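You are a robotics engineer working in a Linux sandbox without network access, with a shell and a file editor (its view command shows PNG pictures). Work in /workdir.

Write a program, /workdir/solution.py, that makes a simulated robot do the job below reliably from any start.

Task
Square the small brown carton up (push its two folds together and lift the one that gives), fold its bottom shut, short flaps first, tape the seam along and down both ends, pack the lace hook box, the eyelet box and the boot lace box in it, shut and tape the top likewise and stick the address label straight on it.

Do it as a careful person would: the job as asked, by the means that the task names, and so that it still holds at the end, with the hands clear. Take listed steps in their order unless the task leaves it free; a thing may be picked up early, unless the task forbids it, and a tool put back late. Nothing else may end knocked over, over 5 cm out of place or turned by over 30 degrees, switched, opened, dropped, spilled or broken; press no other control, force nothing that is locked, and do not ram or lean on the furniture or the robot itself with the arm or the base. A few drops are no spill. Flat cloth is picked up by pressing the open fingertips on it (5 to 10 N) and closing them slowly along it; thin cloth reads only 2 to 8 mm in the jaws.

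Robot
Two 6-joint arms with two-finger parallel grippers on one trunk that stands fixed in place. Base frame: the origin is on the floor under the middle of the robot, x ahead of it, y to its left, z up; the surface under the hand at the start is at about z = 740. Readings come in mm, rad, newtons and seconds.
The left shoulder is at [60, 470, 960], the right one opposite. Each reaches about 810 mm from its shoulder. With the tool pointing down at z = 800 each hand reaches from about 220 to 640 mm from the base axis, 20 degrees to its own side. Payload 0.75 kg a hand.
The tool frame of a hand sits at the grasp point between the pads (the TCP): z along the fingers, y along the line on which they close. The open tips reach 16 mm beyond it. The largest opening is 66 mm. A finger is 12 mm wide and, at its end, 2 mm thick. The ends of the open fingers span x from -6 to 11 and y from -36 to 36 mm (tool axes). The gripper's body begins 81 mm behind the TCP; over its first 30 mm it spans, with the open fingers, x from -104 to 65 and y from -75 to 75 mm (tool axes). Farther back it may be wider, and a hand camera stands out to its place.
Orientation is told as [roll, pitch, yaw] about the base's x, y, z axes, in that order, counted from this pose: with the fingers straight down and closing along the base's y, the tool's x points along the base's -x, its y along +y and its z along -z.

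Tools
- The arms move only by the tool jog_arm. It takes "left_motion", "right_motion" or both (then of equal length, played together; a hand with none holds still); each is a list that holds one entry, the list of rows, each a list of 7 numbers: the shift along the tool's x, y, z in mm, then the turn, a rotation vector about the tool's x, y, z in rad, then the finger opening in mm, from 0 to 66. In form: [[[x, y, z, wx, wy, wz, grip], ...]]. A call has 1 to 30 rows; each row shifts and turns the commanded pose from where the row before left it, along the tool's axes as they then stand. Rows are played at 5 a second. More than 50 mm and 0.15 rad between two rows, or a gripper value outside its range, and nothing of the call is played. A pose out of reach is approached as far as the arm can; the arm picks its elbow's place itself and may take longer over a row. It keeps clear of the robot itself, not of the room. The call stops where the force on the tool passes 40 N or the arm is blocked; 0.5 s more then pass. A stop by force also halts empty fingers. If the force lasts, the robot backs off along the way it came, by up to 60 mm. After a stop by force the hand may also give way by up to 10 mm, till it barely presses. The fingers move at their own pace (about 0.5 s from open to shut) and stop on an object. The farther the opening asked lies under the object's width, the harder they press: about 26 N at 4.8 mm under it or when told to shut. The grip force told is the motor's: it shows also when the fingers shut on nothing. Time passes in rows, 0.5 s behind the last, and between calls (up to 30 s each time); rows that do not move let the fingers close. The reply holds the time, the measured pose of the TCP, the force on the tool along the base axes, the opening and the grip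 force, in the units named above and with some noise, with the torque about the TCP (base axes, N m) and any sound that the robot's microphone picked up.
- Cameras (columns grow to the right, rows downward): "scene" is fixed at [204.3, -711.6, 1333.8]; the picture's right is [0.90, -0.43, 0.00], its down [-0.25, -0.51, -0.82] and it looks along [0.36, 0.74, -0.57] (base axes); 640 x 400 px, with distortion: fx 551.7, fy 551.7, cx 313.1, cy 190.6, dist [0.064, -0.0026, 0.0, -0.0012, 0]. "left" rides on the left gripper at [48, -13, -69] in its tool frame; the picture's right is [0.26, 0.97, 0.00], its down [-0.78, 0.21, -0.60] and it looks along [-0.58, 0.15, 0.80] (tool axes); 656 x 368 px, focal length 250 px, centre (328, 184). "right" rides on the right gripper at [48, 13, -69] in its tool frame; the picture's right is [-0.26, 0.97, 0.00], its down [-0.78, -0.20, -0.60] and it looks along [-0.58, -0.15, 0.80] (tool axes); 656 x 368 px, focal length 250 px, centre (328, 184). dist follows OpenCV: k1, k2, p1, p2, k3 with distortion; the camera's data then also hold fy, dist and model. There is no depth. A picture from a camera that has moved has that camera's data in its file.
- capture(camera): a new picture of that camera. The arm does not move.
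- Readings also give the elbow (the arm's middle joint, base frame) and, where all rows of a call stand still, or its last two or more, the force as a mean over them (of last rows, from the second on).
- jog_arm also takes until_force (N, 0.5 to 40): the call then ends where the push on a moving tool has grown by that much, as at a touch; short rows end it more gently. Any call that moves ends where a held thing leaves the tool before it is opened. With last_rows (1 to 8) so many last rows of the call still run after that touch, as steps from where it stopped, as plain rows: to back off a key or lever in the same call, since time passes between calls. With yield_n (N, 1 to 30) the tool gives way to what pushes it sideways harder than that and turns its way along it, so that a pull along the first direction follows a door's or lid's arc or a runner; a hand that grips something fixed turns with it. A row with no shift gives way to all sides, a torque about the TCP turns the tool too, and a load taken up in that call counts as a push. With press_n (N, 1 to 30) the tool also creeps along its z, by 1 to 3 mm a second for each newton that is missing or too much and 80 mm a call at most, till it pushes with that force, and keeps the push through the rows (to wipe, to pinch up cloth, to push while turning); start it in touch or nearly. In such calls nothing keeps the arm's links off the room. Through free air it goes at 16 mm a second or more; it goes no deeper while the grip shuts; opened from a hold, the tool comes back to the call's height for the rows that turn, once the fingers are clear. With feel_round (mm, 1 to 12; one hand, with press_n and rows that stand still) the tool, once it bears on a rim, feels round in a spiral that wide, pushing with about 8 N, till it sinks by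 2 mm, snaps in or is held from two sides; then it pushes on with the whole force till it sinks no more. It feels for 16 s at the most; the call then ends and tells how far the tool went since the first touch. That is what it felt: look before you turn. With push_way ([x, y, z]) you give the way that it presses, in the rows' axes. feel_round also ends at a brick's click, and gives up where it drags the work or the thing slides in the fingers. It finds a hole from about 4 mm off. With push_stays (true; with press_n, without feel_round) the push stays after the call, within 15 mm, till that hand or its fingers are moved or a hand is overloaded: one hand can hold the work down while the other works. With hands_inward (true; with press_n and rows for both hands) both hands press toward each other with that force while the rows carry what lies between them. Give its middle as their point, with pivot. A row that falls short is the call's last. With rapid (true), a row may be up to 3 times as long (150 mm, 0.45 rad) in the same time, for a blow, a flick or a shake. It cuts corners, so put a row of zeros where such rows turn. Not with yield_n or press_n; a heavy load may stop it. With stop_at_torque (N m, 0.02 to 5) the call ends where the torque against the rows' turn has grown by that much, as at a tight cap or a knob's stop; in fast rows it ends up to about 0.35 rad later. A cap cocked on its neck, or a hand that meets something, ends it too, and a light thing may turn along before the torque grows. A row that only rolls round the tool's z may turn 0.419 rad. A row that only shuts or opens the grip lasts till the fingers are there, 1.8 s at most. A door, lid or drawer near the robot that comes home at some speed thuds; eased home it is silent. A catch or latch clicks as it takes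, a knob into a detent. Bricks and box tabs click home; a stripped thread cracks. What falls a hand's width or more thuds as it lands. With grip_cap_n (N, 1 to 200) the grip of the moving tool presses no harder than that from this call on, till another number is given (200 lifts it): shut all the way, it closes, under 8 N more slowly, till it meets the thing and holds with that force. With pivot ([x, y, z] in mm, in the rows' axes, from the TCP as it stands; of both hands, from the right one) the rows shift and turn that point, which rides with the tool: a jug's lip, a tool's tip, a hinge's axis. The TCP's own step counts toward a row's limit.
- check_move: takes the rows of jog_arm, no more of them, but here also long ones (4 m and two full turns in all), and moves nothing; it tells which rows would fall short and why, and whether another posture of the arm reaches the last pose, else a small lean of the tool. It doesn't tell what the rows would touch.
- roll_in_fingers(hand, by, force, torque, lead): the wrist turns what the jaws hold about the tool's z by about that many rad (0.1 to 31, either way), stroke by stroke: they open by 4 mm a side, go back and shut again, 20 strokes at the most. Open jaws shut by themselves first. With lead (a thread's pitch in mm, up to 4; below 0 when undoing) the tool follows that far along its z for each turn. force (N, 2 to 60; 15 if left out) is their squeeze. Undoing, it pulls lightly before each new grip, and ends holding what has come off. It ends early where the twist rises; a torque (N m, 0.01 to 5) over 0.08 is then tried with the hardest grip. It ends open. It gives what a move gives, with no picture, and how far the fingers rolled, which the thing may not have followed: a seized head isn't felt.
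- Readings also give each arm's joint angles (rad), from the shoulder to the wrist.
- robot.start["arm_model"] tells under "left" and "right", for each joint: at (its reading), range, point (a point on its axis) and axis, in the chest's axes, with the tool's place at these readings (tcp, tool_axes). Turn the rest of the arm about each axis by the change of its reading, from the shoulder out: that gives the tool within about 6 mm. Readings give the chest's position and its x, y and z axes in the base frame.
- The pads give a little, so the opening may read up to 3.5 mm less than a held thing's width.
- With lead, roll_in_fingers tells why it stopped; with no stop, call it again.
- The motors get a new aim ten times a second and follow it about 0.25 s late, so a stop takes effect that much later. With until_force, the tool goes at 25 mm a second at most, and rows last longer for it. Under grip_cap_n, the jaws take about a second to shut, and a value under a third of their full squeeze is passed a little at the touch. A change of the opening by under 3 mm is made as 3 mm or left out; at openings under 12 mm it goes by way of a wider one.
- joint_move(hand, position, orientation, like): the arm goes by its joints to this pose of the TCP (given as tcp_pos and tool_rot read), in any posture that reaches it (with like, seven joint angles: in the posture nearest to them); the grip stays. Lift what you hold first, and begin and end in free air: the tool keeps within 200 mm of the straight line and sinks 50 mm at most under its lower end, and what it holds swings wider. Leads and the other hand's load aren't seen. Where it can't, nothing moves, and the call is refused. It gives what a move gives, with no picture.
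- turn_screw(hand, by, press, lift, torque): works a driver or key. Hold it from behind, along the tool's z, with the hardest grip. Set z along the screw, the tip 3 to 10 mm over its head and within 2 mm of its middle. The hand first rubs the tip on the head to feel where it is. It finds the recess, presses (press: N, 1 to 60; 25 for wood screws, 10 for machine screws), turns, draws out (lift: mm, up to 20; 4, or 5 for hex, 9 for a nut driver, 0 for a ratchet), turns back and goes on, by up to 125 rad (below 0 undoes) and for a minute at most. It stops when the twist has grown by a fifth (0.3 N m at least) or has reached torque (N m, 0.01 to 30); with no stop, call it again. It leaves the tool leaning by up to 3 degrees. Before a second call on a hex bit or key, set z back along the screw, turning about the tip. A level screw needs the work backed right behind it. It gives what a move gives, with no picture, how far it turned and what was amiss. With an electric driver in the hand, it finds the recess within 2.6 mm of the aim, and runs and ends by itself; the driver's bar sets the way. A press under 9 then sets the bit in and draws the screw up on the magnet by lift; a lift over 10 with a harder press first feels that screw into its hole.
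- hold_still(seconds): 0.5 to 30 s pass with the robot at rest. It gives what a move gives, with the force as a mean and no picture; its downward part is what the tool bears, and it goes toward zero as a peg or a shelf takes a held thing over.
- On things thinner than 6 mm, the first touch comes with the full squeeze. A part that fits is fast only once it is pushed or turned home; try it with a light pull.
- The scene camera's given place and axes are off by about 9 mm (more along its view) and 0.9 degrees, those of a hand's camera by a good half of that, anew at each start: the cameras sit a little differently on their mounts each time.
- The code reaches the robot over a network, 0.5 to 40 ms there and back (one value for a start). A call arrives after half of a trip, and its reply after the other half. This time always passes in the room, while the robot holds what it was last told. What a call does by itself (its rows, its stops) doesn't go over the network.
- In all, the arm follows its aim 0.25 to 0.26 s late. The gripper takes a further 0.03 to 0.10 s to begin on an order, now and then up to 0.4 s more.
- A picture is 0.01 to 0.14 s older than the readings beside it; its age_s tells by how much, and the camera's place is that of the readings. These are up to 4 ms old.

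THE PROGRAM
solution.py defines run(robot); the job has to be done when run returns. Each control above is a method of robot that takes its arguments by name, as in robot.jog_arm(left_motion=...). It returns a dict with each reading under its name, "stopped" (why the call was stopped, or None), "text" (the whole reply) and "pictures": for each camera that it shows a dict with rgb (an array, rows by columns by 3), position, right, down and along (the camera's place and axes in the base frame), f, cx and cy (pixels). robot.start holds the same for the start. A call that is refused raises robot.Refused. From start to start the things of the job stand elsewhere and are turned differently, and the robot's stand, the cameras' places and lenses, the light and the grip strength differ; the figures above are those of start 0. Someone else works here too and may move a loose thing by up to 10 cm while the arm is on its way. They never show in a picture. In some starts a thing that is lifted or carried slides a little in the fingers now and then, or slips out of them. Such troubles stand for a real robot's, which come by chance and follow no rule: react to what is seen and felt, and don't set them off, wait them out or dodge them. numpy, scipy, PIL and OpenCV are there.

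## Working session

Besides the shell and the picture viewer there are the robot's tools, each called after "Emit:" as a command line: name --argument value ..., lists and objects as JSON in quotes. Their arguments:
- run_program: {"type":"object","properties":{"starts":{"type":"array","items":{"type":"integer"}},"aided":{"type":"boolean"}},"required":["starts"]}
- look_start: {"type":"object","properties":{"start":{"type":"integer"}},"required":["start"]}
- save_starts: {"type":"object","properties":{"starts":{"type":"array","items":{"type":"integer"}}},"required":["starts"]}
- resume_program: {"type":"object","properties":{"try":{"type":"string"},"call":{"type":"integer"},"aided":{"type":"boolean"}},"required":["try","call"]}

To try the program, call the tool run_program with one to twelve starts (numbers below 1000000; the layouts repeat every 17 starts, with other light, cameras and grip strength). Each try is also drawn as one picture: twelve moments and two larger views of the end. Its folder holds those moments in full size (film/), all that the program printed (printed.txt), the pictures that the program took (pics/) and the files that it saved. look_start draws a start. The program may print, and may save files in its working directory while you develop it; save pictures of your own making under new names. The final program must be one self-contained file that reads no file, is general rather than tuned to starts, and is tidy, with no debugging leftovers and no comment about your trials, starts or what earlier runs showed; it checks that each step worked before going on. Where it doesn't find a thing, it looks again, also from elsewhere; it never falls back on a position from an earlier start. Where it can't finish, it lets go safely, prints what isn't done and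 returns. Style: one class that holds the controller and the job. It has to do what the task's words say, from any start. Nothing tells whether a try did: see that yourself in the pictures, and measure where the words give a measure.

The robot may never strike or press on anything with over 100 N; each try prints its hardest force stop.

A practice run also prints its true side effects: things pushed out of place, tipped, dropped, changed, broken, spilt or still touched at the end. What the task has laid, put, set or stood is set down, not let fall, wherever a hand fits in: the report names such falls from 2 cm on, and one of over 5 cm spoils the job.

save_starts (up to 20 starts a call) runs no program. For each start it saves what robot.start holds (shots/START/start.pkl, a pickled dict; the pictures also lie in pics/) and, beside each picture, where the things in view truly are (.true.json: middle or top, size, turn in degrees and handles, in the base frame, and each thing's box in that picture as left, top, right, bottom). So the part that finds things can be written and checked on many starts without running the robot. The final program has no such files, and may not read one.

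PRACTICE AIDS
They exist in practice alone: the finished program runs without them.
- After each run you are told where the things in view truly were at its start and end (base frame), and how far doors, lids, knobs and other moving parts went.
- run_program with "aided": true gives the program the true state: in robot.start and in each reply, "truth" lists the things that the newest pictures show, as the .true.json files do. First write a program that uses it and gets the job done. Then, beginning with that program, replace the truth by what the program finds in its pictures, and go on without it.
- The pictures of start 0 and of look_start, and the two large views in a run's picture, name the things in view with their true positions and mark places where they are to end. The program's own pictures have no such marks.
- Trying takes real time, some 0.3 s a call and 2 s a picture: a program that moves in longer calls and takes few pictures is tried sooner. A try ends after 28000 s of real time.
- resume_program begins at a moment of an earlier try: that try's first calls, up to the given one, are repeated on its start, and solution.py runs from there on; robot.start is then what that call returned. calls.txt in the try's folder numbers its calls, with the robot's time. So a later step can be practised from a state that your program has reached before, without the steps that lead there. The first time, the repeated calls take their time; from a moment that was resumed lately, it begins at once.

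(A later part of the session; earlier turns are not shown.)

View /workdir/tmp/ends106.png

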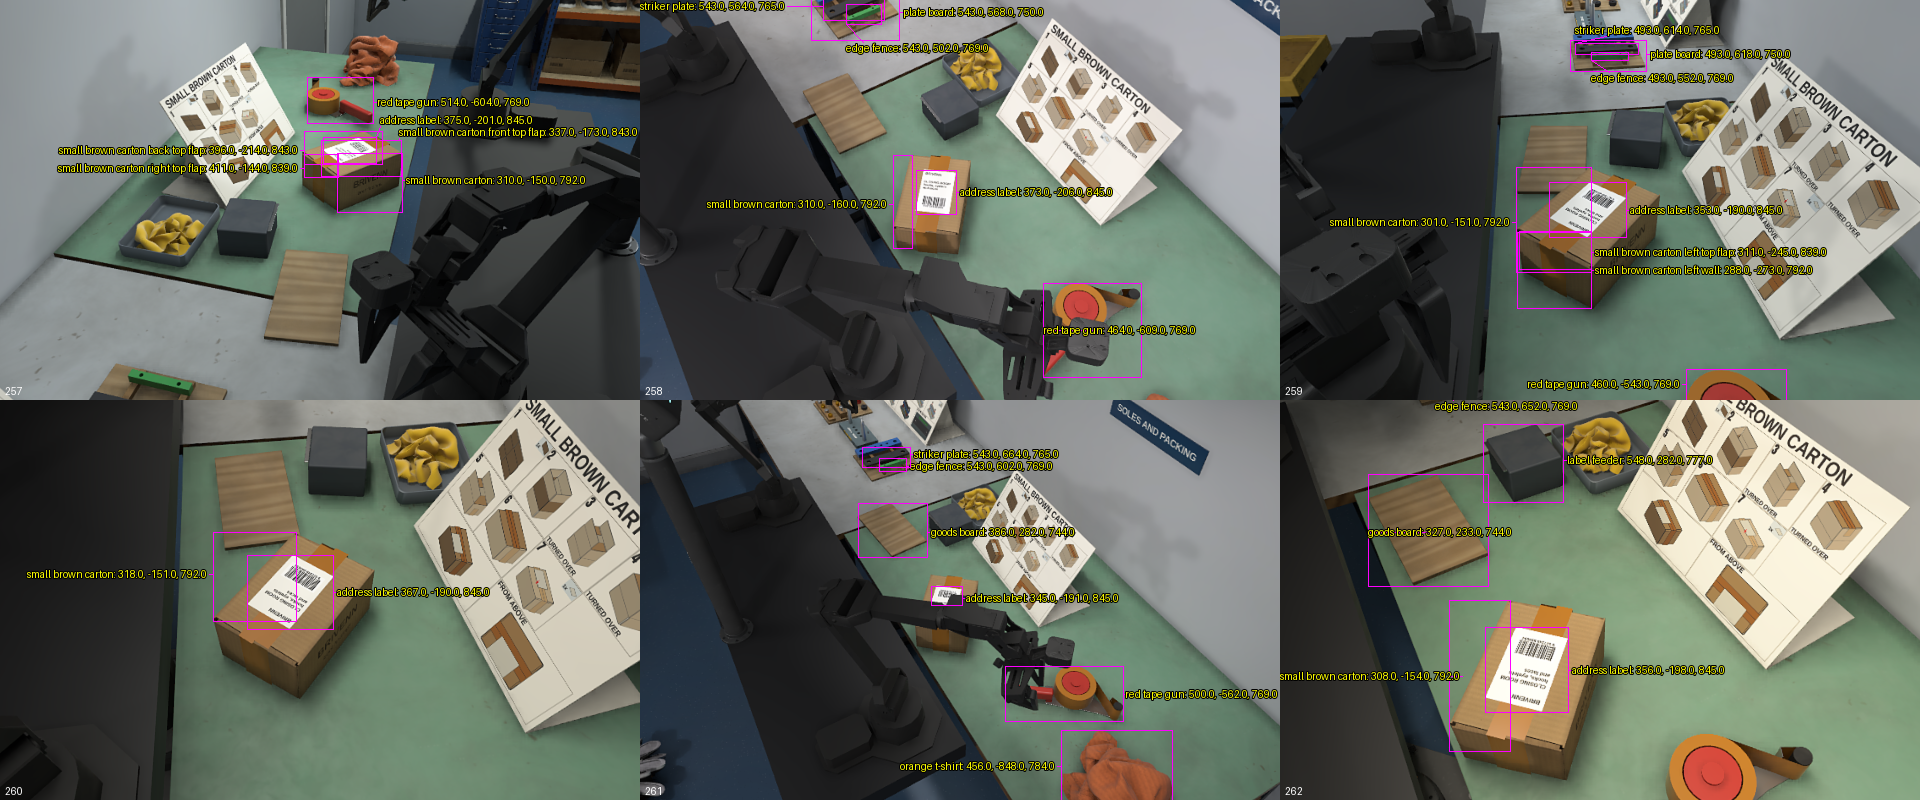

